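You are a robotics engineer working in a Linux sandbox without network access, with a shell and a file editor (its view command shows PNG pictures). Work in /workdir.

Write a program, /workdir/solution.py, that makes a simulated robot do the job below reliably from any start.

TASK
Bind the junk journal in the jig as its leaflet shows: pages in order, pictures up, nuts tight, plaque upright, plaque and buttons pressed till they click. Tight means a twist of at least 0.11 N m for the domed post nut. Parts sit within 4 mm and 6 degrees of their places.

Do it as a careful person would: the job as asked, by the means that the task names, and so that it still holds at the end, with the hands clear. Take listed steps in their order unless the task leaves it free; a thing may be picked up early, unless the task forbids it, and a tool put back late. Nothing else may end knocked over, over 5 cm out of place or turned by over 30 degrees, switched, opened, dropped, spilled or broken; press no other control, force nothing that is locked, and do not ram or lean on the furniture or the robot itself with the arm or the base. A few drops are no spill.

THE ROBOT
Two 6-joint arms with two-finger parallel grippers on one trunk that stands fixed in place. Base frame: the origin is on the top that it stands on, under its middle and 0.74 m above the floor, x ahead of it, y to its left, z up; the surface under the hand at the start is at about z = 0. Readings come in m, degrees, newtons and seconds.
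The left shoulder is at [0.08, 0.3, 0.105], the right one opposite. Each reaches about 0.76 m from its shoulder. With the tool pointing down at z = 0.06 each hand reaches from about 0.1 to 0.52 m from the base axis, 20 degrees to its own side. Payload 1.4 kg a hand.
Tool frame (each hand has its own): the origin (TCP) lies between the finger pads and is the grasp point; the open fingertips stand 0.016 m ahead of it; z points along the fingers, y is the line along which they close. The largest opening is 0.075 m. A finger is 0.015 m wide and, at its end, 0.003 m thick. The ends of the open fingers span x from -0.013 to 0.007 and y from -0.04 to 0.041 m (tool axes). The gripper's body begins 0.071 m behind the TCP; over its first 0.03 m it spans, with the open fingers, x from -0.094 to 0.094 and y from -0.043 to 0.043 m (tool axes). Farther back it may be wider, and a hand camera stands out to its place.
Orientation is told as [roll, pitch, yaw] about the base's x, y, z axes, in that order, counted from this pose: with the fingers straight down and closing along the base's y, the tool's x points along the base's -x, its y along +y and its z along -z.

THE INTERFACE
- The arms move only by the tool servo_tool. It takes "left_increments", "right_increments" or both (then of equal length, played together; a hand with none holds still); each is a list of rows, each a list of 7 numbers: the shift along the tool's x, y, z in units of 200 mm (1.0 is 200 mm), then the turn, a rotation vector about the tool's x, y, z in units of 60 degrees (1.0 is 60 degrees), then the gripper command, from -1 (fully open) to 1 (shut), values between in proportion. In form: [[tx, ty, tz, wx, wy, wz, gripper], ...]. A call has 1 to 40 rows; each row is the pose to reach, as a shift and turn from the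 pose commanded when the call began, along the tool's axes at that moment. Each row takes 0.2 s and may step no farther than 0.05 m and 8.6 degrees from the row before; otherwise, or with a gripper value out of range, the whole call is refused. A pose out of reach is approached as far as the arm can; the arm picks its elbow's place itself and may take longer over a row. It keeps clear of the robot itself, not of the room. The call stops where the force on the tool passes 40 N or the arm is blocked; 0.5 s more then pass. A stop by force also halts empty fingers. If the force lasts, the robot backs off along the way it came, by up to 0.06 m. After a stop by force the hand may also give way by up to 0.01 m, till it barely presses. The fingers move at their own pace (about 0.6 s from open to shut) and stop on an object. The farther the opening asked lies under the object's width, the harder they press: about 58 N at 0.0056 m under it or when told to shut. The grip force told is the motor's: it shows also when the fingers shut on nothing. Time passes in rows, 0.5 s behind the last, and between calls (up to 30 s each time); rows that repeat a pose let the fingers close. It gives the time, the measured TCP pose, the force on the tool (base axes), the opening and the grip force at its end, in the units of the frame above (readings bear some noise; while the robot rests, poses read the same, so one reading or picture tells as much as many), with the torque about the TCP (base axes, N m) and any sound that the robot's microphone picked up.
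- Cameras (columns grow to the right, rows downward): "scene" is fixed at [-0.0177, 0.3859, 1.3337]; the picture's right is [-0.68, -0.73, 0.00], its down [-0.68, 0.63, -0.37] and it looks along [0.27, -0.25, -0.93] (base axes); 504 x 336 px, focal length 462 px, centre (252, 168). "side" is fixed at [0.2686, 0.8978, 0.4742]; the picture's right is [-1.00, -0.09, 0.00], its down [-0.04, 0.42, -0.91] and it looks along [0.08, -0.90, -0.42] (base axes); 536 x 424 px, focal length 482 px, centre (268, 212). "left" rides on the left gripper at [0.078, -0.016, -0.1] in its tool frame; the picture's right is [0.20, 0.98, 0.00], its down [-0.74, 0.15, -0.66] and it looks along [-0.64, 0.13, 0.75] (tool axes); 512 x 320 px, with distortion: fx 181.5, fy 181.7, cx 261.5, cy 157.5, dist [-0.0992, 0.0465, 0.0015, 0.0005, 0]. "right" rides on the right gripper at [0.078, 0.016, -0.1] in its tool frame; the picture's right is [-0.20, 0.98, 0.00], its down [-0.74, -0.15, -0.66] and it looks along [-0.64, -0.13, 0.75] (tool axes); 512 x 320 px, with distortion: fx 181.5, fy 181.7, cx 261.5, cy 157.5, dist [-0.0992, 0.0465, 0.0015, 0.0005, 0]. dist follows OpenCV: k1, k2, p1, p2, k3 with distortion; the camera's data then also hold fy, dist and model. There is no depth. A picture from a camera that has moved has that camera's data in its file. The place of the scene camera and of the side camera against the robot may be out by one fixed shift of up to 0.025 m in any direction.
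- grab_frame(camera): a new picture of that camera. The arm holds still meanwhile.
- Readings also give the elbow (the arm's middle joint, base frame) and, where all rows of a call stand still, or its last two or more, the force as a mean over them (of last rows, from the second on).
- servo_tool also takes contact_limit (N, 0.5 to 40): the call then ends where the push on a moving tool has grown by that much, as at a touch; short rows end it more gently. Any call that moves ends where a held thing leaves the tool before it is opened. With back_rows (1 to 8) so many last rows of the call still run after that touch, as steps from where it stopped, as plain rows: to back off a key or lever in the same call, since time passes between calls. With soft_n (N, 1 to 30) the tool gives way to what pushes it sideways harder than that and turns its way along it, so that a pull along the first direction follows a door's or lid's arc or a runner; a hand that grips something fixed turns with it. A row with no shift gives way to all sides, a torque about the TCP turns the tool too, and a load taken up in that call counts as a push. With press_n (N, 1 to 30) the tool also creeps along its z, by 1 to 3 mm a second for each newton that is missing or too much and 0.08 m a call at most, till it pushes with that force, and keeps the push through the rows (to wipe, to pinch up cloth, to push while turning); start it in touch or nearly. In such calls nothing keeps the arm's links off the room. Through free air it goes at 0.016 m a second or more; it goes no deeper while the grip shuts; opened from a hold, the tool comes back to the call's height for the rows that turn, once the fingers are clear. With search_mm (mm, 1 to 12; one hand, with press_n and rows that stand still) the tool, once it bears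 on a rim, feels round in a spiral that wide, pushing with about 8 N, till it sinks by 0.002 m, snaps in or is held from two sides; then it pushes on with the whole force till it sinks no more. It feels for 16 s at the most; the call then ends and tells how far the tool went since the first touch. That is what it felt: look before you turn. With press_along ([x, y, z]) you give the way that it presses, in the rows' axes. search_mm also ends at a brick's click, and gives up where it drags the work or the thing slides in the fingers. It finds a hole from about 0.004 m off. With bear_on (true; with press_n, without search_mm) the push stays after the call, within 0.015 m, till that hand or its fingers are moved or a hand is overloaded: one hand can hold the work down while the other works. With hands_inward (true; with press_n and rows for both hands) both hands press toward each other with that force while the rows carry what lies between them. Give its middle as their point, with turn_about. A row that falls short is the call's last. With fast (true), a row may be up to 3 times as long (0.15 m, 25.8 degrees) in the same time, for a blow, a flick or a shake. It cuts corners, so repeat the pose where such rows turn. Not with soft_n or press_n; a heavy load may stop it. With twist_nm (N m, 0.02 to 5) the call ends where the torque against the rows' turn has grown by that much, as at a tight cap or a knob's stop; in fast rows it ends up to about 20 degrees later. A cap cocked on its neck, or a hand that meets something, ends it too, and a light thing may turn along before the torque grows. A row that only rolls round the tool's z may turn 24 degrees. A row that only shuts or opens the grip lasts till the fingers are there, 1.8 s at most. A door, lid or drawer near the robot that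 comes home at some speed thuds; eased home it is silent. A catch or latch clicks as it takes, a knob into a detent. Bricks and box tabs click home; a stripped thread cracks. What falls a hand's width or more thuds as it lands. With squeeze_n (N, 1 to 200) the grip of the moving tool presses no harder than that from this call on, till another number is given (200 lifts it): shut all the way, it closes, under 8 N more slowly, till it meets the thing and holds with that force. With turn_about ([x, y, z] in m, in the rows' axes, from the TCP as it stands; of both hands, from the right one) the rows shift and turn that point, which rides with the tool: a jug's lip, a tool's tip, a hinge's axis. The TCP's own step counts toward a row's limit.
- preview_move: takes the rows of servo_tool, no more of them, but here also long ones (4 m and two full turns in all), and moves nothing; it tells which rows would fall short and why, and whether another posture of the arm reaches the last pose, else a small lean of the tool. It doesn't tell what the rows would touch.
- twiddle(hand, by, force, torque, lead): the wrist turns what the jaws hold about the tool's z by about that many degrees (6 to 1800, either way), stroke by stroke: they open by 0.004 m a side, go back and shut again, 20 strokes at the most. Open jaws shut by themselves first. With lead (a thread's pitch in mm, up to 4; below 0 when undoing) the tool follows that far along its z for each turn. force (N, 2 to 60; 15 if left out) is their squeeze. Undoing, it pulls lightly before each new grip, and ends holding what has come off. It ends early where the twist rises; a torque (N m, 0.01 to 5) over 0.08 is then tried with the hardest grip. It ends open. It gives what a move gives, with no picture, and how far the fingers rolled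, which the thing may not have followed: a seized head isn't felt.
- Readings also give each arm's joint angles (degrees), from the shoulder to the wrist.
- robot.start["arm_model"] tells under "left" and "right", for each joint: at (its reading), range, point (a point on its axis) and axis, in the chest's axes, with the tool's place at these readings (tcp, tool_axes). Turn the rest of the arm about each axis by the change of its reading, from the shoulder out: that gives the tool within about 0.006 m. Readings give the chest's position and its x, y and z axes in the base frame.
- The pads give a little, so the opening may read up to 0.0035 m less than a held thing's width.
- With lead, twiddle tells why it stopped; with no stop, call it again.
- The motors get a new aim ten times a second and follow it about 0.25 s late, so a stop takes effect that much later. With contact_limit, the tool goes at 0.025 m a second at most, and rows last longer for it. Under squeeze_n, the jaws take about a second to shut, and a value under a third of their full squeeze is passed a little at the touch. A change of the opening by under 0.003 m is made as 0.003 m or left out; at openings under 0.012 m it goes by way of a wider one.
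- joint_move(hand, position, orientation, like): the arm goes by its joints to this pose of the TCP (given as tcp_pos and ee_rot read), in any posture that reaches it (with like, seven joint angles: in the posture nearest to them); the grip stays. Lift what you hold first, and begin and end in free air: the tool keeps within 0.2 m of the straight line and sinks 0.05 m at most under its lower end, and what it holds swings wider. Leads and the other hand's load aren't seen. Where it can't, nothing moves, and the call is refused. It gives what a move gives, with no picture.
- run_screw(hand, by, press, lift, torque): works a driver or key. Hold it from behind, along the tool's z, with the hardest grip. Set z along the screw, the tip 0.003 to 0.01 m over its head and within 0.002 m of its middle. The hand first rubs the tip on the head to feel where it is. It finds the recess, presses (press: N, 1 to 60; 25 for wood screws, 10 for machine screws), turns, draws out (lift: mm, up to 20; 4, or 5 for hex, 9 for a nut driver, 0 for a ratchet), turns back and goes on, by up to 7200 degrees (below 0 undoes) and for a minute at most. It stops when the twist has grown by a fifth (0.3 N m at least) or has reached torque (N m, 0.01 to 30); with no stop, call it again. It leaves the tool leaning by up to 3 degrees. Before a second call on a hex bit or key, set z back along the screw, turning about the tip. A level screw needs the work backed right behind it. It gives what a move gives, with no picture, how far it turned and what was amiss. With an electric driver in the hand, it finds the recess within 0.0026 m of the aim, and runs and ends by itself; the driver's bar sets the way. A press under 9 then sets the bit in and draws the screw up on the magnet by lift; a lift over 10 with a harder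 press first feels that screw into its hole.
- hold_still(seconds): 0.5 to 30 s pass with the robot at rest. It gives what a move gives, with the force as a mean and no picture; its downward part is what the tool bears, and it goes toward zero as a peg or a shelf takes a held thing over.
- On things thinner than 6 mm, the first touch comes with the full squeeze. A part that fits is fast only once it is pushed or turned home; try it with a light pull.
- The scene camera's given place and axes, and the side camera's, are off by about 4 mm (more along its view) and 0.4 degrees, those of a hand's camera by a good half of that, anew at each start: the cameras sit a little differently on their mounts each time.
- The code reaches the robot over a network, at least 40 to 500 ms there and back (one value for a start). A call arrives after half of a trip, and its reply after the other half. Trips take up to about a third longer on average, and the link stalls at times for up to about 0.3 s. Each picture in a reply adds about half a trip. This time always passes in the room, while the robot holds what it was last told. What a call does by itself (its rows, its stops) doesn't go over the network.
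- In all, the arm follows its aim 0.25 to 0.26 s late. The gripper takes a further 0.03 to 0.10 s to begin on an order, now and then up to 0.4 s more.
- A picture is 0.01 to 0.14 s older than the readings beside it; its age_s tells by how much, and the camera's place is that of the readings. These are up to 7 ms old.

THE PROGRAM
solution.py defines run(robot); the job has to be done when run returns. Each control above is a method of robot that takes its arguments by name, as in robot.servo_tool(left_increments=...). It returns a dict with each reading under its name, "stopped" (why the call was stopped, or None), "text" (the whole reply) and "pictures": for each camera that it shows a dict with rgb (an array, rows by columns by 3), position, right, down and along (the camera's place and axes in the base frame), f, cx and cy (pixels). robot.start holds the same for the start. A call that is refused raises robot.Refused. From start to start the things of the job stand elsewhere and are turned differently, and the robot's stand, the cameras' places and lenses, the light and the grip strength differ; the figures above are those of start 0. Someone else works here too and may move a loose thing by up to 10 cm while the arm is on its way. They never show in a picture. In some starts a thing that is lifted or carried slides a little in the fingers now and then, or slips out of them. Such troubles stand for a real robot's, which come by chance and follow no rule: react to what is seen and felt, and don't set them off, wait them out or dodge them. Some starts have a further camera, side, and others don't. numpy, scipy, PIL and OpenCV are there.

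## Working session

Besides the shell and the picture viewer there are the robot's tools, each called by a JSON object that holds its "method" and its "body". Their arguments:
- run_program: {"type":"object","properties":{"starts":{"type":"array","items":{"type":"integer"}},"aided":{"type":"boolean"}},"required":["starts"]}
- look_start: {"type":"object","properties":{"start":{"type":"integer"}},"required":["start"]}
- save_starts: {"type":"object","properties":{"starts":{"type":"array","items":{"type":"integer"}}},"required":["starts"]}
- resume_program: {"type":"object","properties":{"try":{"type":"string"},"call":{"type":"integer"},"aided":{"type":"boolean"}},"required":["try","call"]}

Start 0 reads:
time_s: 0.0
left_tcp_pos: [0.3961, 0.2958, 0.121]
left_ee_rot: [-0.4, 0.6, 0.1]
left_wrist_force: [-0.1, 0.0, -0.5]
left_wrist_torque: [-0.02, 0.0, -0.01]
left_opening: 0.0749
left_gripper_force: 0.0
left_joint angles: [0.5, 24.8, 0.0, 75.2, 80.5, 89.5, 0.6]
left_elbow: [0.1909, 0.2991, 0.3449]
right_tcp_pos: [0.3973, -0.2958, 0.1246]
right_ee_rot: [0.3, 0.9, -0.1]
right_wrist_force: [0.6, 0.5, -0.8]
right_wrist_torque: [-0.01, 0.01, 0.01]
right_opening: 0.0749
right_gripper_force: 0.1
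right_joint angles: [0.5, 25.5, 0.0, 73.5, 81.8, 89.7, 0.6]
right_elbow: [0.194, -0.2989, 0.3431]
chest position: [0.0001, 0.0, 0.105]
chest axes: [[1.0, 0.0, 0.0], [0.0, 1.0, 0.0], [0.0, 0.0, 1.0]]
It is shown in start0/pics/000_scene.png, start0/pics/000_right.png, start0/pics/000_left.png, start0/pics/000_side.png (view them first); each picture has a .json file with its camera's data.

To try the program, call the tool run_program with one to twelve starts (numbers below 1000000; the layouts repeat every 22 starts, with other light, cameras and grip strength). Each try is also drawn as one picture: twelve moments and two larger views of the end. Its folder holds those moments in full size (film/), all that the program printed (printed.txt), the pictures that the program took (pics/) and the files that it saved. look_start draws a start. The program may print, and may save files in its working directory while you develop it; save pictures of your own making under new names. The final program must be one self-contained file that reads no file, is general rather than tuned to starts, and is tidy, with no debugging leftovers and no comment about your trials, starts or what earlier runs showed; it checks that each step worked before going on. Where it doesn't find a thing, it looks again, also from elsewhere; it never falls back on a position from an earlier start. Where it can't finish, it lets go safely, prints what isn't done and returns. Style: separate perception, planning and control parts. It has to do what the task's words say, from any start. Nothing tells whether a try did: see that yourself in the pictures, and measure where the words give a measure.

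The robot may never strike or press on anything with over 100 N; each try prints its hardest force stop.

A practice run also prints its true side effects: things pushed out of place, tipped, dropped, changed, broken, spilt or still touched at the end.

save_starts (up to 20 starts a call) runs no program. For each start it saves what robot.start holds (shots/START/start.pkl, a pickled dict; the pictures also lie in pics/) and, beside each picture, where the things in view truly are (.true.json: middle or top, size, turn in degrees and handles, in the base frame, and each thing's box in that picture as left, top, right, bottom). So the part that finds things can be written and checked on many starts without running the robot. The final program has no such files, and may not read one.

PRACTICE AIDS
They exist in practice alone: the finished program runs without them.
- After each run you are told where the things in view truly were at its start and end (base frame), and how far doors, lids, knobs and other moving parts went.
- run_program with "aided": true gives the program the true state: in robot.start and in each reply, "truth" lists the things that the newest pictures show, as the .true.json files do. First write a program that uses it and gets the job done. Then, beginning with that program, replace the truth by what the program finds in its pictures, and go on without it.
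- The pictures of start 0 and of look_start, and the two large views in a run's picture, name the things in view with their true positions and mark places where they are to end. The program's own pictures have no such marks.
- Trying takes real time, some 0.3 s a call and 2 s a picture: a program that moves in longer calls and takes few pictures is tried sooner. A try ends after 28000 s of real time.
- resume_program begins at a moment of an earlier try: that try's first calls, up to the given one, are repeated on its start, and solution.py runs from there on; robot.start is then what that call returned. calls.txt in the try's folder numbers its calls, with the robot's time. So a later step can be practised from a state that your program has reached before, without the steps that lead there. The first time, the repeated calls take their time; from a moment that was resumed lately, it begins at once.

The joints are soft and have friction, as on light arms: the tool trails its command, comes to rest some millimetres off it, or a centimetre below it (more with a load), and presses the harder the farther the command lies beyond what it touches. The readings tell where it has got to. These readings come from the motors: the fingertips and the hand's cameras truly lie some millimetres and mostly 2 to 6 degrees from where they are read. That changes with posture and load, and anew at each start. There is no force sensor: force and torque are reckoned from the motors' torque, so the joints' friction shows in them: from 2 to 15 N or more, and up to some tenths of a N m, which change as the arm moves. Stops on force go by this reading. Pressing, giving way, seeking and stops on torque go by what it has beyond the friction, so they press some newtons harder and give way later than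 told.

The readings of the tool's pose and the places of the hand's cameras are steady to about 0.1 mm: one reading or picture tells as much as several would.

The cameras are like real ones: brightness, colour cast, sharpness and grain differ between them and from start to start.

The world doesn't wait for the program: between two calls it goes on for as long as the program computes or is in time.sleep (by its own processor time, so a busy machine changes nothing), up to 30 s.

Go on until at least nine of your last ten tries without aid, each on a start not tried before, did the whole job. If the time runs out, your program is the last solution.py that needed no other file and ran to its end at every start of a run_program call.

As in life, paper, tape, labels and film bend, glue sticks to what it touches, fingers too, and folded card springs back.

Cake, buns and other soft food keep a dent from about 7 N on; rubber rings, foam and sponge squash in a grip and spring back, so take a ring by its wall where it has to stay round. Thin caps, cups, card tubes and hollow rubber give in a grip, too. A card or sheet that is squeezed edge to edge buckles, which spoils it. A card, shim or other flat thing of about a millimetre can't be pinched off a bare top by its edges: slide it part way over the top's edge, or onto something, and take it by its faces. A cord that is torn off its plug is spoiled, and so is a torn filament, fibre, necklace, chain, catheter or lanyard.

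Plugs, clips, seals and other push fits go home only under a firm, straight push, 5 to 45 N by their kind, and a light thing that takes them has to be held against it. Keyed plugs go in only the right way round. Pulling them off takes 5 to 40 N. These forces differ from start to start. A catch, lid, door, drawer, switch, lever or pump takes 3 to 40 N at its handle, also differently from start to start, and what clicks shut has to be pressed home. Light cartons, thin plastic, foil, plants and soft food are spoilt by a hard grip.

```bash
cd /workdir; ls -laR . | head -50; cat start0/pics/*.json; nproc; free -g; python3 -V
```

```text
.:
total 16
drwxr-xr-x  4 agent agent 4096 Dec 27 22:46 .
drwxr-xr-x 22 root  root  4096 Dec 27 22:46 ..
drwxr-xr-x  2 agent agent 4096 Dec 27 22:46 pics
drwxr-xr-x  3 agent agent 4096 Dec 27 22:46 start0

./pics:
total 8
drwxr-xr-x 2 agent agent 4096 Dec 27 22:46 .
drwxr-xr-x 4 agent agent 4096 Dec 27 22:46 ..

./start0:
total 12
drwxr-xr-x 3 agent agent 4096 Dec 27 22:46 .
drwxr-xr-x 4 agent agent 4096 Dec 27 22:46 ..
drwxr-xr-x 2 agent agent 4096 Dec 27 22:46 pics

./start0/pics:
total 1204
drwxr-xr-x 2 agent agent   4096 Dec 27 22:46 .
drwxr-xr-x 3 agent agent   4096 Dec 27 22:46 ..
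-rw-r--r-- 1 agent agent    276 Jan  1  1970 000_left.json
-rw-r--r-- 1 agent agent 260965 Jan  1  1970 000_left.png
-rw-r--r-- 1 agent agent    274 Jan  1  1970 000_right.json
-rw-r--r-- 1 agent agent 242866 Jan  1  1970 000_right.png
-rw-r--r-- 1 agent agent    199 Jan  1  1970 000_scene.json
-rw-r--r-- 1 agent agent 298387 Jan  1  1970 000_scene.png
-rw-r--r-- 1 agent agent    198 Jan  1  1970 000_side.json
-rw-r--r-- 1 agent agent 400621 Jan  1  1970 000_side.png
{"position": [0.3194, 0.2805, 0.2223], "right": [-0.2048, 0.9788, -0.0058], "down": [0.745, 0.1597, 0.6477], "along": [0.6348, 0.1283, -0.7619], "f": 181.5, "cx": 261.5, "cy": 157.5, "fy": 181.7, "dist": [-0.0992, 0.0465, 0.0015, 0.0005, 0], "model": "radial", "age_s": 0.047}{"position": [0.3204, -0.28, 0.2258], "right": [0.205, 0.9787, 0.0025], "down": [0.7485, -0.1584, 0.6439], "along": [0.6307, -0.1301, -0.765], "f": 181.5, "cx": 261.5, "cy": 157.5, "fy": 181.7, "dist": [-0.0992, 0.0465, 0.0015, 0.0005, 0], "model": "radial", "age_s": 0.043}{"position": [-0.0177, 0.3859, 1.3337], "right": [-0.682, -0.7314, 0.0], "down": [-0.6807, 0.6348, -0.3656], "along": [0.2674, -0.2493, -0.9308], "f": 461.6, "cx": 252.0, "cy": 168.0, "age_s": 0.052}{"position": [0.2686, 0.8978, 0.4742], "right": [-0.9964, -0.0851, 0.0], "down": [-0.036, 0.4215, -0.9061], "along": [0.0771, -0.9028, -0.4231], "f": 482.1, "cx": 268.0, "cy": 212.0, "age_s": 0.047}2
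               total        used        free      shared  buff/cache   available
Mem:               3           0           3           0           0           3
Swap:              0           0           0
Python 3.13.15
```

View /workdir/start0/pics/000_scene.png

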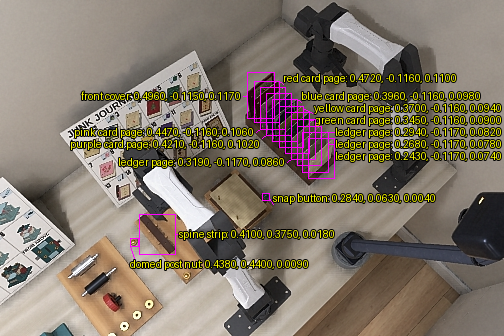

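View /workdir/start0/pics/000_right.png

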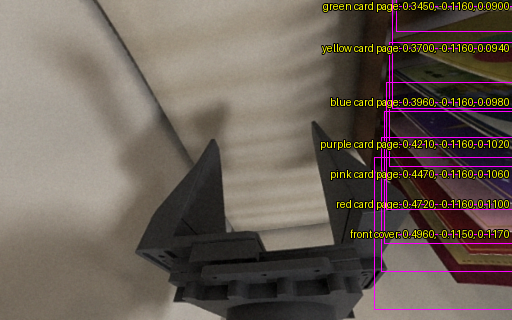

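View /workdir/start0/pics/000_left.png

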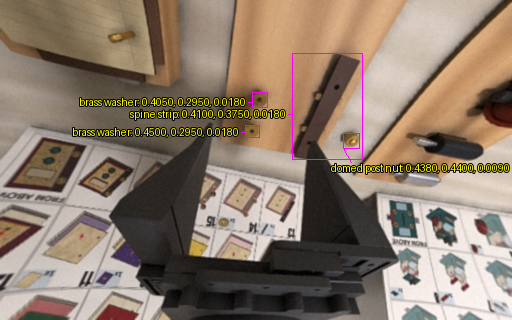

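View /workdir/start0/pics/000_side.png

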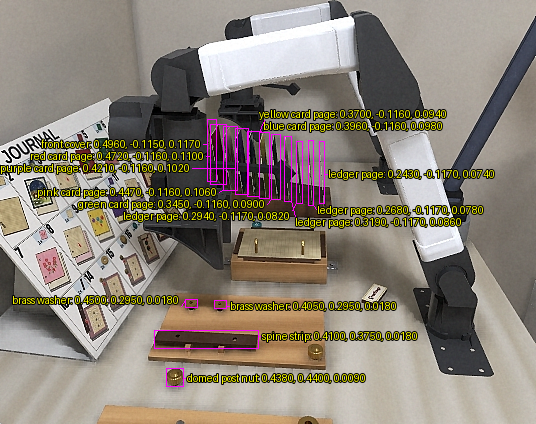

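{"method": "save_starts", "body": {"starts": [0,1,2,3,4,5,6,7,8,9,10,11,12,13,14,15,16,17,18,19]}}

```text
shots/0: start.pkl, pics/000_scene.true.json, pics/000_right.true.json, pics/000_left.true.json, pics/000_side.true.json
shots/1: start.pkl, pics/000_scene.true.json, pics/000_right.true.json, pics/000_left.true.json, pics/000_side.true.json
shots/2: start.pkl, pics/000_scene.true.json, pics/000_right.true.json, pics/000_left.true.json, pics/000_side.true.json
shots/3: start.pkl, pics/000_scene.true.json, pics/000_right.true.json, pics/000_left.true.json, pics/000_side.true.json
shots/4: start.pkl, pics/000_scene.true.json, pics/000_right.true.json, pics/000_left.true.json, pics/000_side.true.json
shots/5: start.pkl, pics/000_scene.true.json, pics/000_right.true.json, pics/000_left.true.json, pics/000_side.true.json
start 6: the simulator could not run this start; take another
shots/7: start.pkl, pics/000_scene.true.json, pics/000_right.true.json, pics/000_left.true.json, pics/000_side.true.json
shots/8: start.pkl, pics/000_scene.true.json, pics/000_right.true.json, pics/000_left.true.json, pics/000_side.true.json
shots/9: start.pkl, pics/000_scene.true.json, pics/000_right.true.json, pics/000_left.true.json, pics/000_side.true.json
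shots/10: start.pkl, pics/000_scene.true.json, pics/000_right.true.json, pics/000_left.true.json, pics/000_side.true.json
shots/11: start.pkl, pics/000_scene.true.json, pics/000_right.true.json, pics/000_left.true.json, pics/000_side.true.json
shots/12: start.pkl, pics/000_scene.true.json, pics/000_right.true.json, pics/000_left.true.json, pics/000_side.true.json
shots/13: start.pkl, pics/000_scene.true.json, pics/000_right.true.json, pics/000_left.true.json, pics/000_side.true.json
shots/14: start.pkl, pics/000_scene.true.json, pics/000_right.true.json, pics/000_left.true.json, pics/000_side.true.json
shots/15: start.pkl, pics/000_scene.true.json, pics/000_right.true.json, pics/000_left.true.json, pics/000_side.true.json
shots/16: start.pkl, pics/000_scene.true.json, pics/000_right.true.json, pics/000_left.true.json, pics/000_side.true.json
shots/17: start.pkl, pics/000_scene.true.json, pics/000_right.true.json, pics/000_left.true.json, pics/000_side.true.json
shots/18: start.pkl, pics/000_scene.true.json, pics/000_right.true.json, pics/000_left.true.json, pics/000_side.true.json
shots/19: start.pkl, pics/000_scene.true.json, pics/000_right.true.json, pics/000_left.true.json, pics/000_side.true.json
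```

{"method": "look_start", "body": {"start": 1}}

```text
time_s: 0.0
left_tcp_pos: [0.397, 0.2952, 0.1294]
left_ee_rot: [-0.6, 0.4, 0.1]
left_wrist_force: [0.3, -0.1, -0.4]
left_wrist_torque: [-0.01, 0.0, 0.02]
left_opening: 0.075
left_gripper_force: 0.0
left_joint angles: [0.5, 25.0, 0.0, 73.1, 82.3, 89.4, 0.5]
left_elbow: [0.1911, 0.299, 0.3439]
right_tcp_pos: [0.2924, -0.3739, 0.1331]
right_ee_rot: [0.5, 0.3, -0.2]
right_wrist_force: [0.6, 0.7, -1.0]
right_wrist_torque: [0.0, 0.0, 0.01]
right_opening: 0.075
right_gripper_force: 0.0
right_joint angles: [-15.3, 3.4, 0.0, 99.4, 77.7, 89.6, -15.0]
right_elbow: [0.0941, -0.309, 0.369]
chest position: [0.0, 0.0001, 0.1049]
chest axes: [[1.0, 0.0, 0.0], [0.0, 1.0, 0.0], [0.0, 0.0, 1.0]]
pictures: runs/002_start1/pics/000_scene.png, runs/002_start1/pics/000_right.png, runs/002_start1/pics/000_left.png, runs/002_start1/pics/000_side.png
```

```bash
cd /workdir; ls -R shots/0 runs; for f in shots/0/pics/*.true.json; do echo $f; cat $f; echo; done; python3 -c "
import pickle
d=pickle.load(open('shots/0/start.pkl','rb'))
for k,v in d.items():
    if k=='pictures':
        for c,p in v.items(): print(c,{a:(b.shape if a=='rgb' else b) for a,b in p.items()})
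    else: print(k,repr(v))
"; pip list 2>/dev/null
```

```text
runs:
002_start1

runs/002_start1:
pics

runs/002_start1/pics:
000_left.json
000_left.png
000_right.json
000_right.png
000_scene.json
000_scene.png
000_side.json
000_side.png

shots/0:
pics
start.pkl

shots/0/pics:
000_left.json
000_left.png
000_left.true.json
000_right.json
000_right.png
000_right.true.json
000_scene.json
000_scene.png
000_scene.true.json
000_side.json
000_side.png
000_side.true.json
shots/0/pics/000_left.true.json
{"time_s": 0.0, "things": [{"name": "blue card page", "centre": [0.396, -0.116, 0.098], "size": [0.096, 0.136, 0.001], "yaw": -90.0, "tilt": 84, "foot_top_z": [0.03, 0.165]}, {"name": "ledger page", "centre": [0.243, -0.117, 0.074], "size": [0.096, 0.136, 0.001], "yaw": -90.0, "tilt": 84, "foot_top_z": [0.006, 0.141]}, {"name": "red card page", "centre": [0.472, -0.116, 0.11], "size": [0.096, 0.136, 0.001], "yaw": -90.0, "tilt": 84, "foot_top_z": [0.042, 0.177]}, {"name": "green card page", "centre": [0.345, -0.116, 0.09], "size": [0.096, 0.136, 0.001], "yaw": -90.0, "tilt": 84, "foot_top_z": [0.022, 0.157]}, {"name": "ledger page", "centre": [0.268, -0.117, 0.078], "size": [0.096, 0.136, 0.001], "yaw": -90.0, "tilt": 84, "foot_top_z": [0.01, 0.145]}, {"name": "pink card page", "centre": [0.447, -0.116, 0.106], "size": [0.096, 0.136, 0.001], "yaw": -90.0, "tilt": 84, "foot_top_z": [0.038, 0.173]}, {"name": "ledger page", "centre": [0.294, -0.117, 0.082], "size": [0.096, 0.136, 0.001], "yaw": -90.0, "tilt": 84, "foot_top_z": [0.014, 0.149]}, {"name": "yellow card page", "centre": [0.37, -0.116, 0.094], "size": [0.096, 0.136, 0.001], "yaw": -90.0, "tilt": 84, "foot_top_z": [0.026, 0.161]}, {"name": "purple card page", "centre": [0.421, -0.116, 0.102], "size": [0.096, 0.136, 0.001],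 "yaw": -90.0, "tilt": 84, "foot_top_z": [0.034, 0.169]}, {"name": "ledger page", "centre": [0.319, -0.117, 0.086], "size": [0.096, 0.136, 0.001], "yaw": -90.0, "tilt": 84, "foot_top_z": [0.018, 0.153]}, {"name": "front cover", "centre": [0.496, -0.115, 0.117], "size": [0.102, 0.142, 0.007], "yaw": -90.0, "tilt": 84, "foot_top_z": [0.046, 0.188]}, {"name": "spine strip", "centre": [0.41, 0.375, 0.018], "size": [0.022, 0.142, 0.004], "yaw": -90.0, "tilt": 0, "foot_top_z": [0.016, 0.02], "box": [292, 53, 362, 159]}, {"name": "brass washer", "centre": [0.45, 0.295, 0.018], "size": [0.018, 0.018, 0.002], "yaw": 90.0, "tilt": 0, "foot_top_z": [0.017, 0.019], "box": [245, 125, 259, 137]}, {"name": "brass washer", "centre": [0.405, 0.295, 0.018], "size": [0.018, 0.018, 0.002], "yaw": 90.0, "tilt": 0, "foot_top_z": [0.017, 0.019], "box": [252, 92, 267, 107]}, {"name": "domed post nut", "centre": [0.438, 0.44, 0.009], "size": [0.02, 0.019, 0.017], "yaw": 126.0, "tilt": 0, "foot_top_z": [0.0, 0.017], "box": [343, 133, 359, 148]}, {"name": "snap button", "centre": [0.284, 0.063, 0.004], "size": [0.021, 0.021, 0.008], "yaw": -160.0, "tilt": 0, "foot_top_z": [0.0, 0.008]}]}
shots/0/pics/000_right.true.json
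{"time_s": 0.0, "things": [{"name": "blue card page", "centre": [0.396, -0.116, 0.098], "size": [0.096, 0.136, 0.001], "yaw": -90.0, "tilt": 84, "foot_top_z": [0.03, 0.165], "box": [389, 42, 602, 166]}, {"name": "ledger page", "centre": [0.243, -0.117, 0.074], "size": [0.096, 0.136, 0.001], "yaw": -90.0, "tilt": 84, "foot_top_z": [0.006, 0.141]}, {"name": "red card page", "centre": [0.472, -0.116, 0.11], "size": [0.096, 0.136, 0.001], "yaw": -90.0, "tilt": 84, "foot_top_z": [0.042, 0.177], "box": [381, 137, 602, 271]}, {"name": "green card page", "centre": [0.345, -0.116, 0.09], "size": [0.096, 0.136, 0.001], "yaw": -90.0, "tilt": 84, "foot_top_z": [0.022, 0.157], "box": [396, -85, 652, 31]}, {"name": "ledger page", "centre": [0.268, -0.117, 0.078], "size": [0.096, 0.136, 0.001], "yaw": -90.0, "tilt": 84, "foot_top_z": [0.01, 0.145]}, {"name": "pink card page", "centre": [0.447, -0.116, 0.106], "size": [0.096, 0.136, 0.001], "yaw": -90.0, "tilt": 84, "foot_top_z": [0.038, 0.173], "box": [384, 111, 595, 243]}, {"name": "ledger page", "centre": [0.294, -0.117, 0.082], "size": [0.096, 0.136, 0.001], "yaw": -90.0, "tilt": 84, "foot_top_z": [0.014, 0.149]}, {"name": "yellow card page", "centre": [0.37, -0.116, 0.094], "size": [0.096, 0.136, 0.001], "yaw": -90.0, "tilt": 84, "foot_top_z": [0.026, 0.161], "box": [392, -16, 622, 108]}, {"name": "purple card page", "centre": [0.421, -0.116, 0.102], "size": [0.096, 0.136, 0.001], "yaw": -90.0, "tilt": 84, "foot_top_z": [0.034, 0.169], "box": [386, 82, 593, 209]}, {"name": "ledger page", "centre": [0.319, -0.117, 0.086], "size": [0.096, 0.136, 0.001], "yaw": -90.0, "tilt": 84, "foot_top_z": [0.018, 0.153]}, {"name": "front cover", "centre": [0.496, -0.115, 0.117], "size": [0.102, 0.142, 0.007], "yaw": -90.0, "tilt": 84, "foot_top_z":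 [0.046, 0.188], "box": [374, 157, 614, 309]}, {"name": "spine strip", "centre": [0.41, 0.375, 0.018], "size": [0.022, 0.142, 0.004], "yaw": -90.0, "tilt": 0, "foot_top_z": [0.016, 0.02]}, {"name": "brass washer", "centre": [0.45, 0.295, 0.018], "size": [0.018, 0.018, 0.002], "yaw": 90.0, "tilt": 0, "foot_top_z": [0.017, 0.019]}, {"name": "brass washer", "centre": [0.405, 0.295, 0.018], "size": [0.018, 0.018, 0.002], "yaw": 90.0, "tilt": 0, "foot_top_z": [0.017, 0.019]}, {"name": "domed post nut", "centre": [0.438, 0.44, 0.009], "size": [0.02, 0.019, 0.017], "yaw": 126.0, "tilt": 0, "foot_top_z": [0.0, 0.017]}, {"name": "snap button", "centre": [0.284, 0.063, 0.004], "size": [0.021, 0.021, 0.008], "yaw": -160.0, "tilt": 0, "foot_top_z": [0.0, 0.008]}]}
shots/0/pics/000_scene.true.json
{"time_s": 0.0, "things": [{"name": "blue card page", "centre": [0.396, -0.116, 0.098], "size": [0.096, 0.136, 0.001], "yaw": -90.0, "tilt": 84, "foot_top_z": [0.03, 0.165], "box": [272, 99, 297, 141]}, {"name": "ledger page", "centre": [0.243, -0.117, 0.074], "size": [0.096, 0.136, 0.001], "yaw": -90.0, "tilt": 84, "foot_top_z": [0.006, 0.141], "box": [308, 138, 334, 178]}, {"name": "red card page", "centre": [0.472, -0.116, 0.11], "size": [0.096, 0.136, 0.001], "yaw": -90.0, "tilt": 84, "foot_top_z": [0.042, 0.177], "box": [254, 81, 279, 122]}, {"name": "green card page", "centre": [0.345, -0.116, 0.09], "size": [0.096, 0.136, 0.001], "yaw": -90.0, "tilt": 84, "foot_top_z": [0.022, 0.157], "box": [285, 112, 309, 153]}, {"name": "ledger page", "centre": [0.268, -0.117, 0.078], "size": [0.096, 0.136, 0.001], "yaw": -90.0, "tilt": 84, "foot_top_z": [0.01, 0.145], "box": [302, 132, 328, 172]}, {"name": "pink card page", "centre": [0.447, -0.116, 0.106], "size": [0.096, 0.136, 0.001], "yaw": -90.0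, "tilt": 84, "foot_top_z": [0.038, 0.173], "box": [260, 87, 285, 129]}, {"name": "ledger page", "centre": [0.294, -0.117, 0.082], "size": [0.096, 0.136, 0.001], "yaw": -90.0, "tilt": 84, "foot_top_z": [0.014, 0.149], "box": [297, 126, 321, 165]}, {"name": "yellow card page", "centre": [0.37, -0.116, 0.094], "size": [0.096, 0.136, 0.001], "yaw": -90.0, "tilt": 84, "foot_top_z": [0.026, 0.161], "box": [279, 106, 303, 147]}, {"name": "purple card page", "centre": [0.421, -0.116, 0.102], "size": [0.096, 0.136, 0.001], "yaw": -90.0, "tilt": 84, "foot_top_z": [0.034, 0.169], "box": [266, 93, 291, 135]}, {"name": "ledger page", "centre": [0.319, -0.117, 0.086], "size": [0.096, 0.136, 0.001], "yaw": -90.0, "tilt": 84, "foot_top_z": [0.018, 0.153], "box": [291, 119, 315, 159]}, {"name": "front cover", "centre": [0.496, -0.115, 0.117], "size": [0.102, 0.142, 0.007], "yaw": -90.0, "tilt": 84, "foot_top_z": [0.046, 0.188], "box": [247, 72, 274, 118]}, {"name": "spine strip", "centre": [0.41, 0.375, 0.018], "size": [0.022, 0.142, 0.004], "yaw": -90.0, "tilt": 0, "foot_top_z": [0.016, 0.02], "box": [139, 214, 175, 254]}, {"name": "brass washer", "centre": [0.45, 0.295, 0.018], "size": [0.018, 0.018, 0.002], "yaw": 90.0, "tilt": 0, "foot_top_z": [0.017, 0.019]}, {"name": "brass washer", "centre": [0.405, 0.295, 0.018], "size": [0.018, 0.018, 0.002], "yaw": 90.0, "tilt": 0, "foot_top_z": [0.017, 0.019]}, {"name": "domed post nut", "centre": [0.438, 0.44, 0.009], "size": [0.02, 0.019, 0.017], "yaw": 126.0, "tilt": 0, "foot_top_z": [0.0, 0.017], "box": [130, 238, 138, 246]}, {"name": "snap button", "centre": [0.284, 0.063, 0.004], "size": [0.021, 0.021, 0.008], "yaw": -160.0, "tilt": 0, "foot_top_z": [0.0, 0.008], "box": [262, 193, 269, 200]}]}
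shots/0/pics/000_side.true.json
{"time_s": 0.0, "things": [{"name": "blue card page", "centre": [0.396, -0.116, 0.098], "size": [0.096, 0.136, 0.001], "yaw": -90.0, "tilt": 84, "foot_top_z": [0.03, 0.165], "box": [247, 131, 259, 196]}, {"name": "ledger page", "centre": [0.243, -0.117, 0.074], "size": [0.096, 0.136, 0.001], "yaw": -90.0, "tilt": 84, "foot_top_z": [0.006, 0.141], "box": [319, 141, 324, 203]}, {"name": "red card page", "centre": [0.472, -0.116, 0.11], "size": [0.096, 0.136, 0.001], "yaw": -90.0, "tilt": 84, "foot_top_z": [0.042, 0.177], "box": [210, 124, 226, 184]}, {"name": "green card page", "centre": [0.345, -0.116, 0.09], "size": [0.096, 0.136, 0.001], "yaw": -90.0, "tilt": 84, "foot_top_z": [0.022, 0.157], "box": [271, 134, 280, 199]}, {"name": "ledger page", "centre": [0.268, -0.117, 0.078], "size": [0.096, 0.136, 0.001], "yaw": -90.0, "tilt": 84, "foot_top_z": [0.01, 0.145], "box": [308, 140, 313, 205]}, {"name": "pink card page", "centre": [0.447, -0.116, 0.106], "size": [0.096, 0.136, 0.001], "yaw": -90.0, "tilt": 84, "foot_top_z": [0.038, 0.173], "box": [223, 126, 237, 190]}, {"name": "ledger page", "centre": [0.294, -0.117, 0.082], "size": [0.096, 0.136, 0.001], "yaw": -90.0, "tilt": 84, "foot_top_z": [0.014, 0.149], "box": [296, 141, 302, 203]}, {"name": "yellow card page", "centre": [0.37, -0.116, 0.094], "size": [0.096, 0.136, 0.001], "yaw": -90.0, "tilt": 84, "foot_top_z": [0.026, 0.161], "box": [259, 132, 269, 198]}, {"name": "purple card page", "centre": [0.421, -0.116, 0.102], "size": [0.096, 0.136, 0.001], "yaw": -90.0, "tilt": 84, "foot_top_z": [0.034, 0.169], "box": [235, 128, 248, 194]}, {"name": "ledger page", "centre": [0.319, -0.117, 0.086], "size": [0.096, 0.136, 0.001], "yaw": -90.0, "tilt": 84, "foot_top_z": [0.018, 0.153], "box":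 [284, 136, 291, 201]}, {"name": "front cover", "centre": [0.496, -0.115, 0.117], "size": [0.102, 0.142, 0.007], "yaw": -90.0, "tilt": 84, "foot_top_z": [0.046, 0.188], "box": [207, 119, 216, 181]}, {"name": "spine strip", "centre": [0.41, 0.375, 0.018], "size": [0.022, 0.142, 0.004], "yaw": -90.0, "tilt": 0, "foot_top_z": [0.016, 0.02], "box": [154, 330, 258, 348]}, {"name": "brass washer", "centre": [0.45, 0.295, 0.018], "size": [0.018, 0.018, 0.002], "yaw": 90.0, "tilt": 0, "foot_top_z": [0.017, 0.019], "box": [185, 299, 197, 307]}, {"name": "brass washer", "centre": [0.405, 0.295, 0.018], "size": [0.018, 0.018, 0.002], "yaw": 90.0, "tilt": 0, "foot_top_z": [0.017, 0.019], "box": [214, 300, 226, 308]}, {"name": "domed post nut", "centre": [0.438, 0.44, 0.009], "size": [0.02, 0.019, 0.017], "yaw": 126.0, "tilt": 0, "foot_top_z": [0.0, 0.017], "box": [166, 368, 183, 386]}, {"name": "snap button", "centre": [0.284, 0.063, 0.004], "size": [0.021, 0.021, 0.008], "yaw": -160.0, "tilt": 0, "foot_top_z": [0.0, 0.008]}]}
stopped None
text 'time_s: 0.0\nleft_tcp_pos: [0.3961, 0.2958, 0.121]\nleft_ee_rot: [-0.4, 0.6, 0.1]\nleft_wrist_force: [-0.1, 0.0, -0.5]\nleft_wrist_torque: [-0.02, 0.0, -0.01]\nleft_opening: 0.0749\nleft_gripper_force: 0.0\nleft_joint angles: [0.5, 24.8, 0.0, 75.2, 80.5, 89.5, 0.6]\nleft_elbow: [0.1909, 0.2991, 0.3449]\nright_tcp_pos: [0.3973, -0.2958, 0.1246]\nright_ee_rot: [0.3, 0.9, -0.1]\nright_wrist_force: [0.6, 0.5, -0.8]\nright_wrist_torque: [-0.01, 0.01, 0.01]\nright_opening: 0.0749\nright_gripper_force: 0.1\nright_joint angles: [0.5, 25.5, 0.0, 73.5, 81.8, 89.7, 0.6]\nright_elbow: [0.194, -0.2989, 0.3431]\nchest position: [0.0001, 0.0, 0.105]\nchest axes: [[1.0, 0.0, 0.0], [0.0, 1.0, 0.0], [0.0, 0.0, 1.0]]'
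time_s 0.0
left_tcp_pos [0.3961, 0.2958, 0.121]
left_ee_rot [-0.4, 0.6, 0.1]
left_wrist_force [-0.1, 0.0, -0.5]
left_wrist_torque [-0.02, 0.0, -0.01]
left_opening 0.0749
left_gripper_force 0.0
left_joint angles [0.5, 24.8, 0.0, 75.2, 80.5, 89.5, 0.6]
left_elbow [0.1909, 0.2991, 0.3449]
right_tcp_pos [0.3973, -0.2958, 0.1246]
right_ee_rot [0.3, 0.9, -0.1]
right_wrist_force [0.6, 0.5, -0.8]
right_wrist_torque [-0.01, 0.01, 0.01]
right_opening 0.0749
right_gripper_force 0.1
right_joint angles [0.5, 25.5, 0.0, 73.5, 81.8, 89.7, 0.6]
right_elbow [0.194, -0.2989, 0.3431]
chest position [0.0001, 0.0, 0.105]
chest axes [[1.0, 0.0, 0.0], [0.0, 1.0, 0.0], [0.0, 0.0, 1.0]]
scene {'position': array([-0.0177,  0.3859,  1.3337]), 'right': array([-0.682 , -0.7314,  0.    ]), 'down': array([-0.6807,  0.6348, -0.3656]), 'along': array([ 0.2674, -0.2493, -0.9308]), 'f': 461.6, 'cx': 252.0, 'cy': 168.0, 'age_s': 0.052, 'rgb': (336, 504, 3)}
right {'position': array([ 0.3204, -0.28  ,  0.2258]), 'right': array([0.205 , 0.9787, 0.0025]), 'down': array([ 0.7485, -0.1584,  0.6439]), 'along': array([ 0.6307, -0.1301, -0.765 ]), 'f': 181.5, 'cx': 261.5, 'cy': 157.5, 'fy': 181.7, 'dist': array([-0.0992,  0.0465,  0.0015,  0.0005,  0.    ]), 'model': 'radial', 'age_s': 0.043, 'rgb': (320, 512, 3)}
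left {'position': array([0.3194, 0.2805, 0.2223]), 'right': array([-0.2048,  0.9788, -0.0058]), 'down': array([0.745 , 0.1597, 0.6477]), 'along': array([ 0.6348,  0.1283, -0.7619]), 'f': 181.5, 'cx': 261.5, 'cy': 157.5, 'fy': 181.7, 'dist': array([-0.0992,  0.0465,  0.0015,  0.0005,  0.    ]), 'model': 'radial', 'age_s': 0.047, 'rgb': (320, 512, 3)}
side {'position': array([0.2686, 0.8978, 0.4742]), 'right': array([-0.9964, -0.0851,  0.    ]), 'down': array([-0.036 ,  0.4215, -0.9061]), 'along': array([ 0.0771, -0.9028, -0.4231]), 'f': 482.1, 'cx': 268.0, 'cy': 212.0, 'age_s': 0.047, 'rgb': (424, 536, 3)}
arm_model {'left': {'at': [0.47, 24.82, 0.0, 75.25, 80.51, 89.54, 0.6], 'range': [[-148.0, 173.0], [-88.0, 118.0], [0.0, 0.0], [2.0, 175.0], [-88.0, 88.0], [2.0, 178.0], [-118.0, 118.0]], 'point': [[0.06, 0.3, -0.0409], [0.08, 0.2998, 0.0], [0.08, 0.2998, 0.0], [0.1908, 0.2989, 0.2396], [0.4425, 0.2969, 0.2559], [0.4813, 0.2966, 0.1815], [0.4414, 0.2966, 0.1466]], 'axis': [[0.0, 0.0, -1.0], [0.0081, 1.0, 0.0], [0.0, 0.0, 0.0], [0.0081, 1.0, 0.0], [0.0081, 1.0, 0.0], [0.9999, -0.0081, -0.0101], [0.0102, 0.0079, 0.9999]], 'slides': [False, False, False, False, False, False, False], 'tcp': [0.3961, 0.2955, 0.0161], 'tool_axes': [[-0.9999, -0.0024, 0.0102], [-0.0025, 1.0, -0.0078], [-0.0102, -0.0079, -0.9999]]}, 'right': {'at': [0.45, 25.52, 0.0, 73.53, 81.83, 89.66, 0.55], 'range': [[-148.0, 173.0], [-88.0, 118.0], [0.0, 0.0], [2.0, 175.0], [-88.0, 88.0], [2.0, 178.0], [-118.0, 118.0]], 'point': [[0.06, -0.3, -0.0409], [0.08, -0.2998, 0.0], [0.08, -0.2998, 0.0], [0.1937, -0.2989, 0.2383], [0.4451, -0.2969, 0.259], [0.4835, -0.2967, 0.1843], [0.4434, -0.2968, 0.1497]], 'axis': [[0.0, 0.0, 1.0], [-0.0079, 1.0, 0.0], [0.0, 0.0, 0.0], [-0.0079, 1.0, 0.0], [-0.0079, 1.0, 0.0],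 [-0.9999, -0.0079, 0.0156], [-0.0156, 0.0059, -0.9999]], 'slides': [False, False, False, False, False, False, False], 'tcp': [0.3974, -0.2959, 0.0194], 'tool_axes': [[-0.9999, 0.0018, 0.0156], [0.0019, 1.0, 0.0059], [-0.0156, 0.0059, -0.9999]]}}
```

```bash
cd /workdir; mkdir -p v; cat > mont.py <<'E'
import sys,cv2,numpy as np
# usage: mont.py out cols scale files...
out=sys.argv[1];cols=int(sys.argv[2]);s=float(sys.argv[3]);fs=sys.argv[4:]
ims=[]
for f in fs:
    crop=None
    if '@' in f:
        f,c=f.split('@');crop=[int(x) for x in c.split(',')]
    im=cv2.imread(f)
    if im is None: continue
    if crop: im=im[crop[1]:crop[3],crop[0]:crop[2]]
    im=cv2.resize(im,None,fx=s,fy=s,interpolation=cv2.INTER_CUBIC if s>=1 else cv2.INTER_AREA)
    lab='/'.join(f.split('/')[-3:]).replace('pics/','').replace('.png','')
    cv2.putText(im,lab[-30:],(3,12),0,0.4,(0,0,0),3);cv2.putText(im,lab[-30:],(3,12),0,0.4,(0,255,255),1)
    ims.append(im)
h=max(i.shape[0] for i in ims);w=max(i.shape[1] for i in ims)
rows=(len(ims)+cols-1)//cols
M=np.zeros((rows*h,cols*w,3),np.uint8)
for k,i in enumerate(ims): M[k//cols*h:k//cols*h+i.shape[0],k%cols*w:k%cols*w+i.shape[1]]=i
cv2.imwrite(out,M)
E
python3 mont.py v/a.png 1 3 shots/0/pics/000_side.png; python3 mont.py v/b.png 1 3 shots/0/pics/000_scene.png;python3 mont.py v/c.png 1 3 shots/0/pics/000_left.png; python3 -c "import cv2,scipy,numpy;print(cv2.__version__,scipy.__version__,numpy.__version__)"
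```

```text
4.12.0 1.16.1 2.3.5
```

View /workdir/v/a.png

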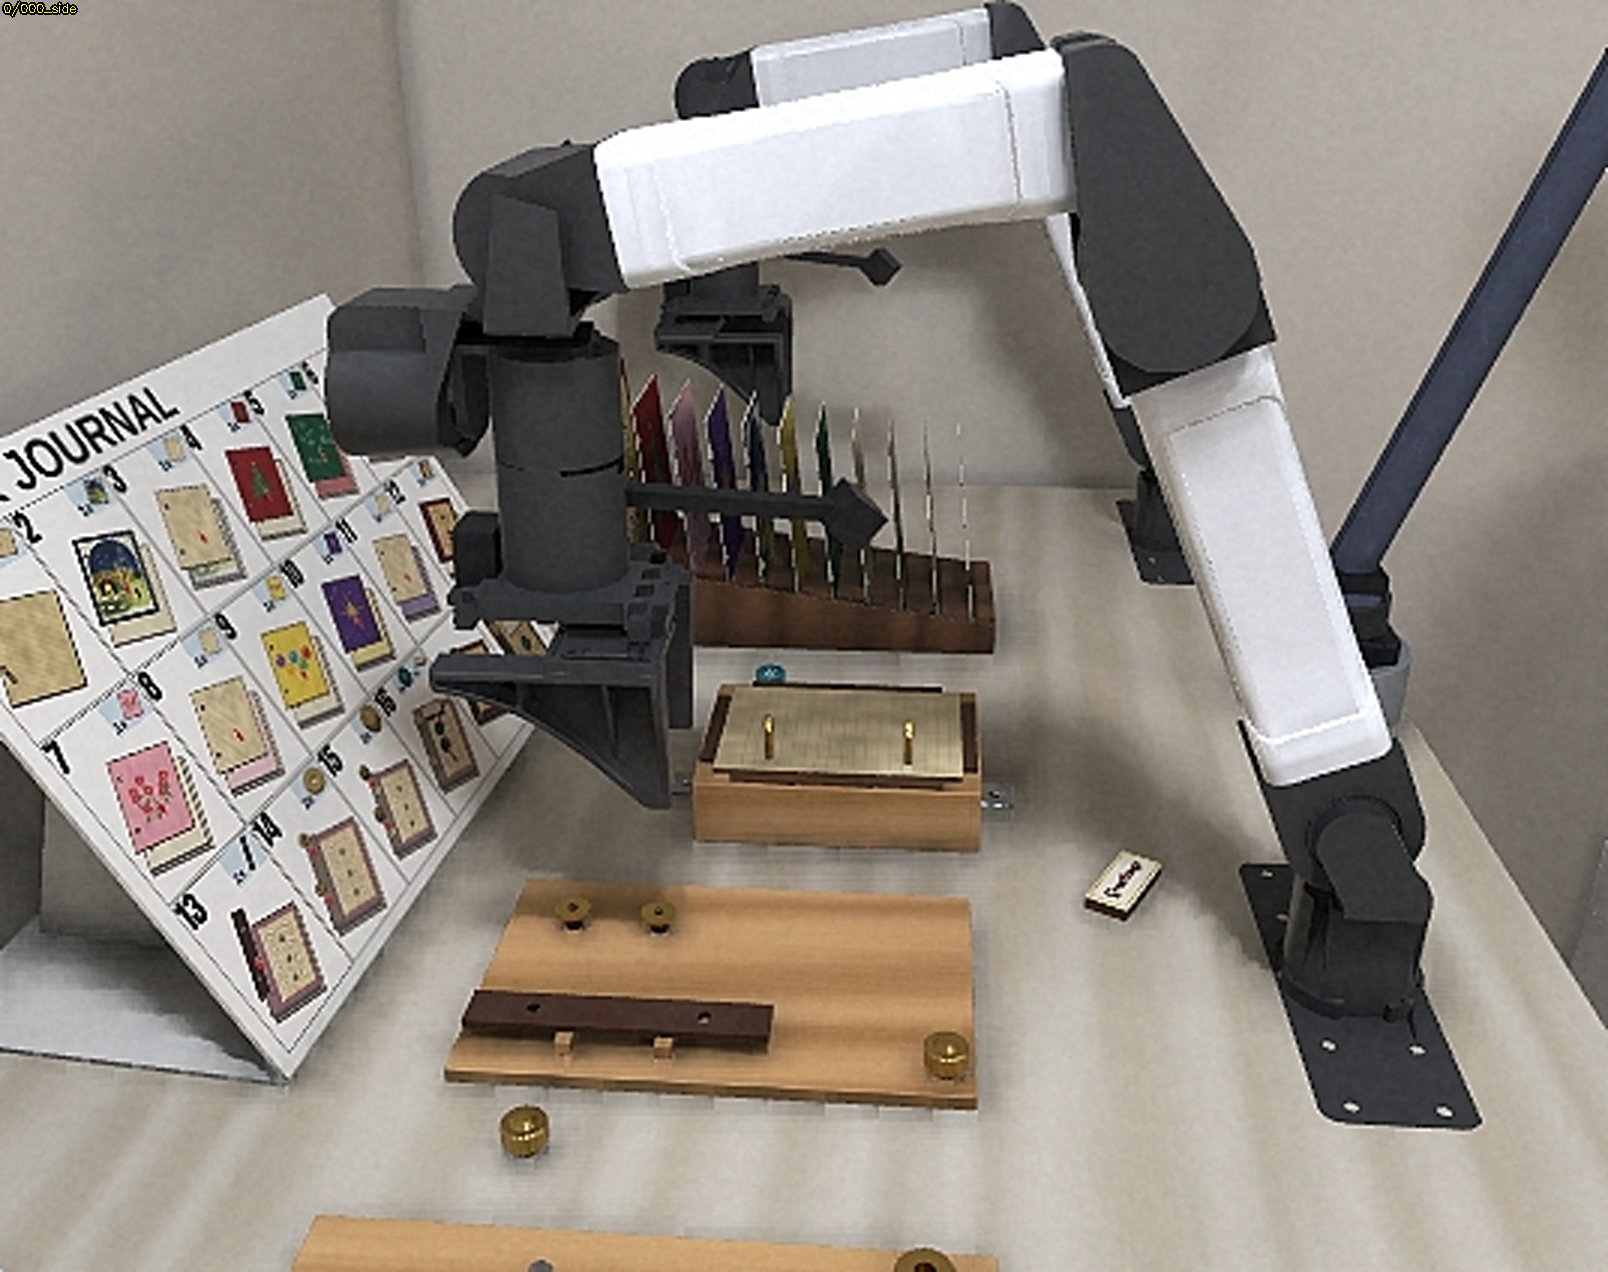

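View /workdir/v/b.png

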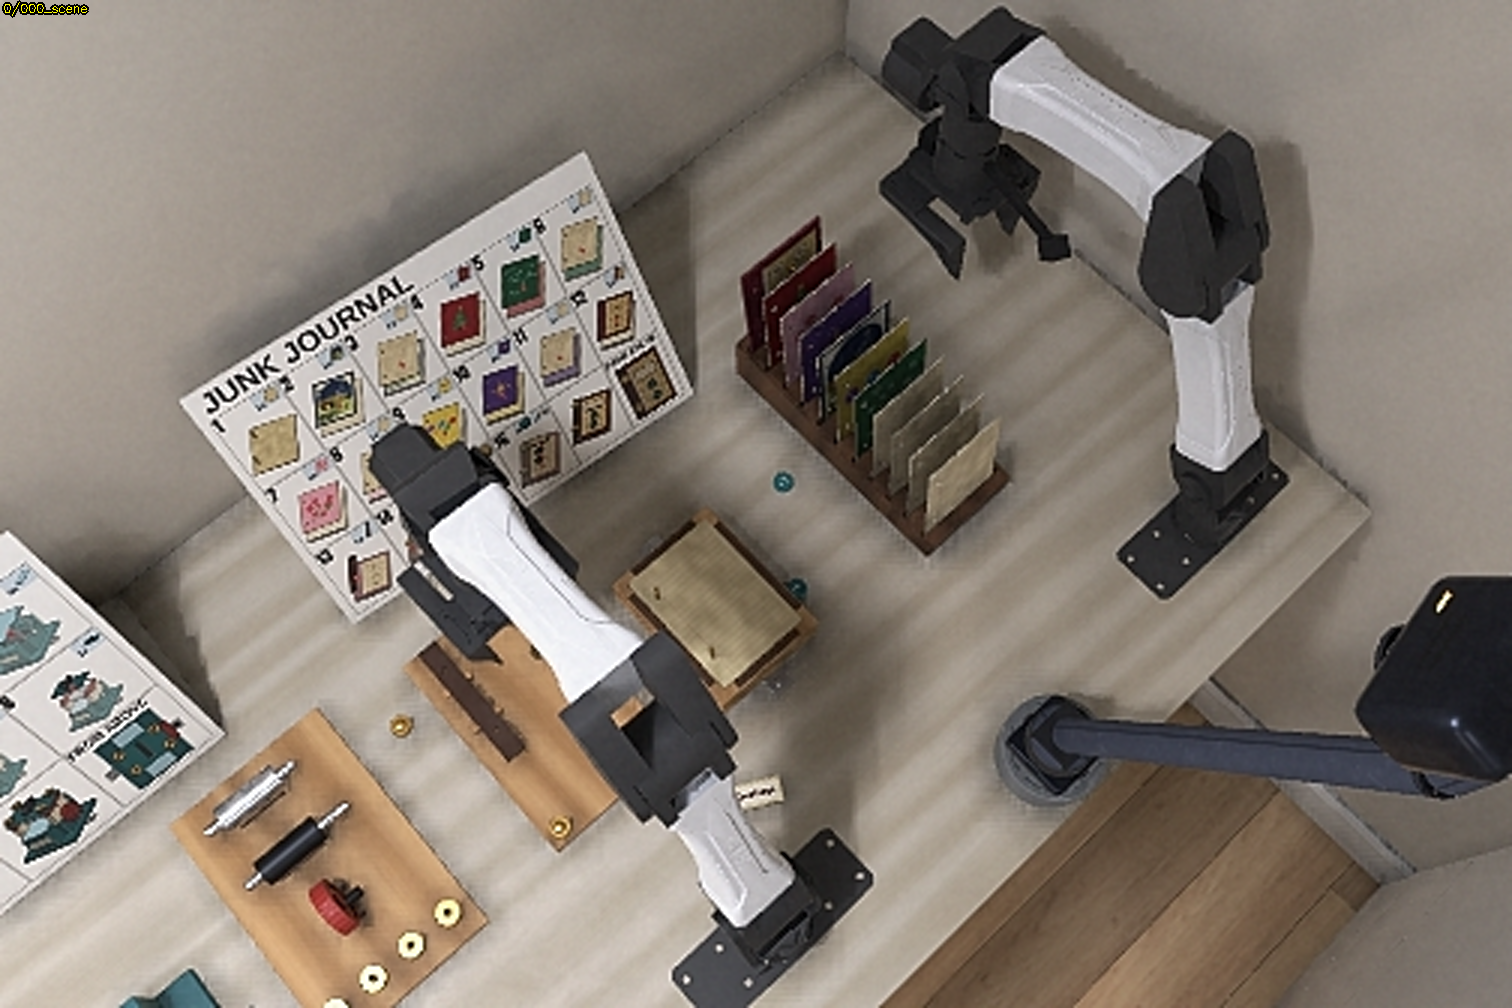

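```bash
cd /workdir; python3 mont.py v/a.png 3 1.3 shots/{1,2,3,4,5,7,8,9,10}/pics/000_scene.png; python3 mont.py v/b.png 3 1.3 shots/{11,12,13,14,15,16,17,18,19}/pics/000_scene.png; ls shots/*/pics | grep side.png | wc -l
```

```text
19
```

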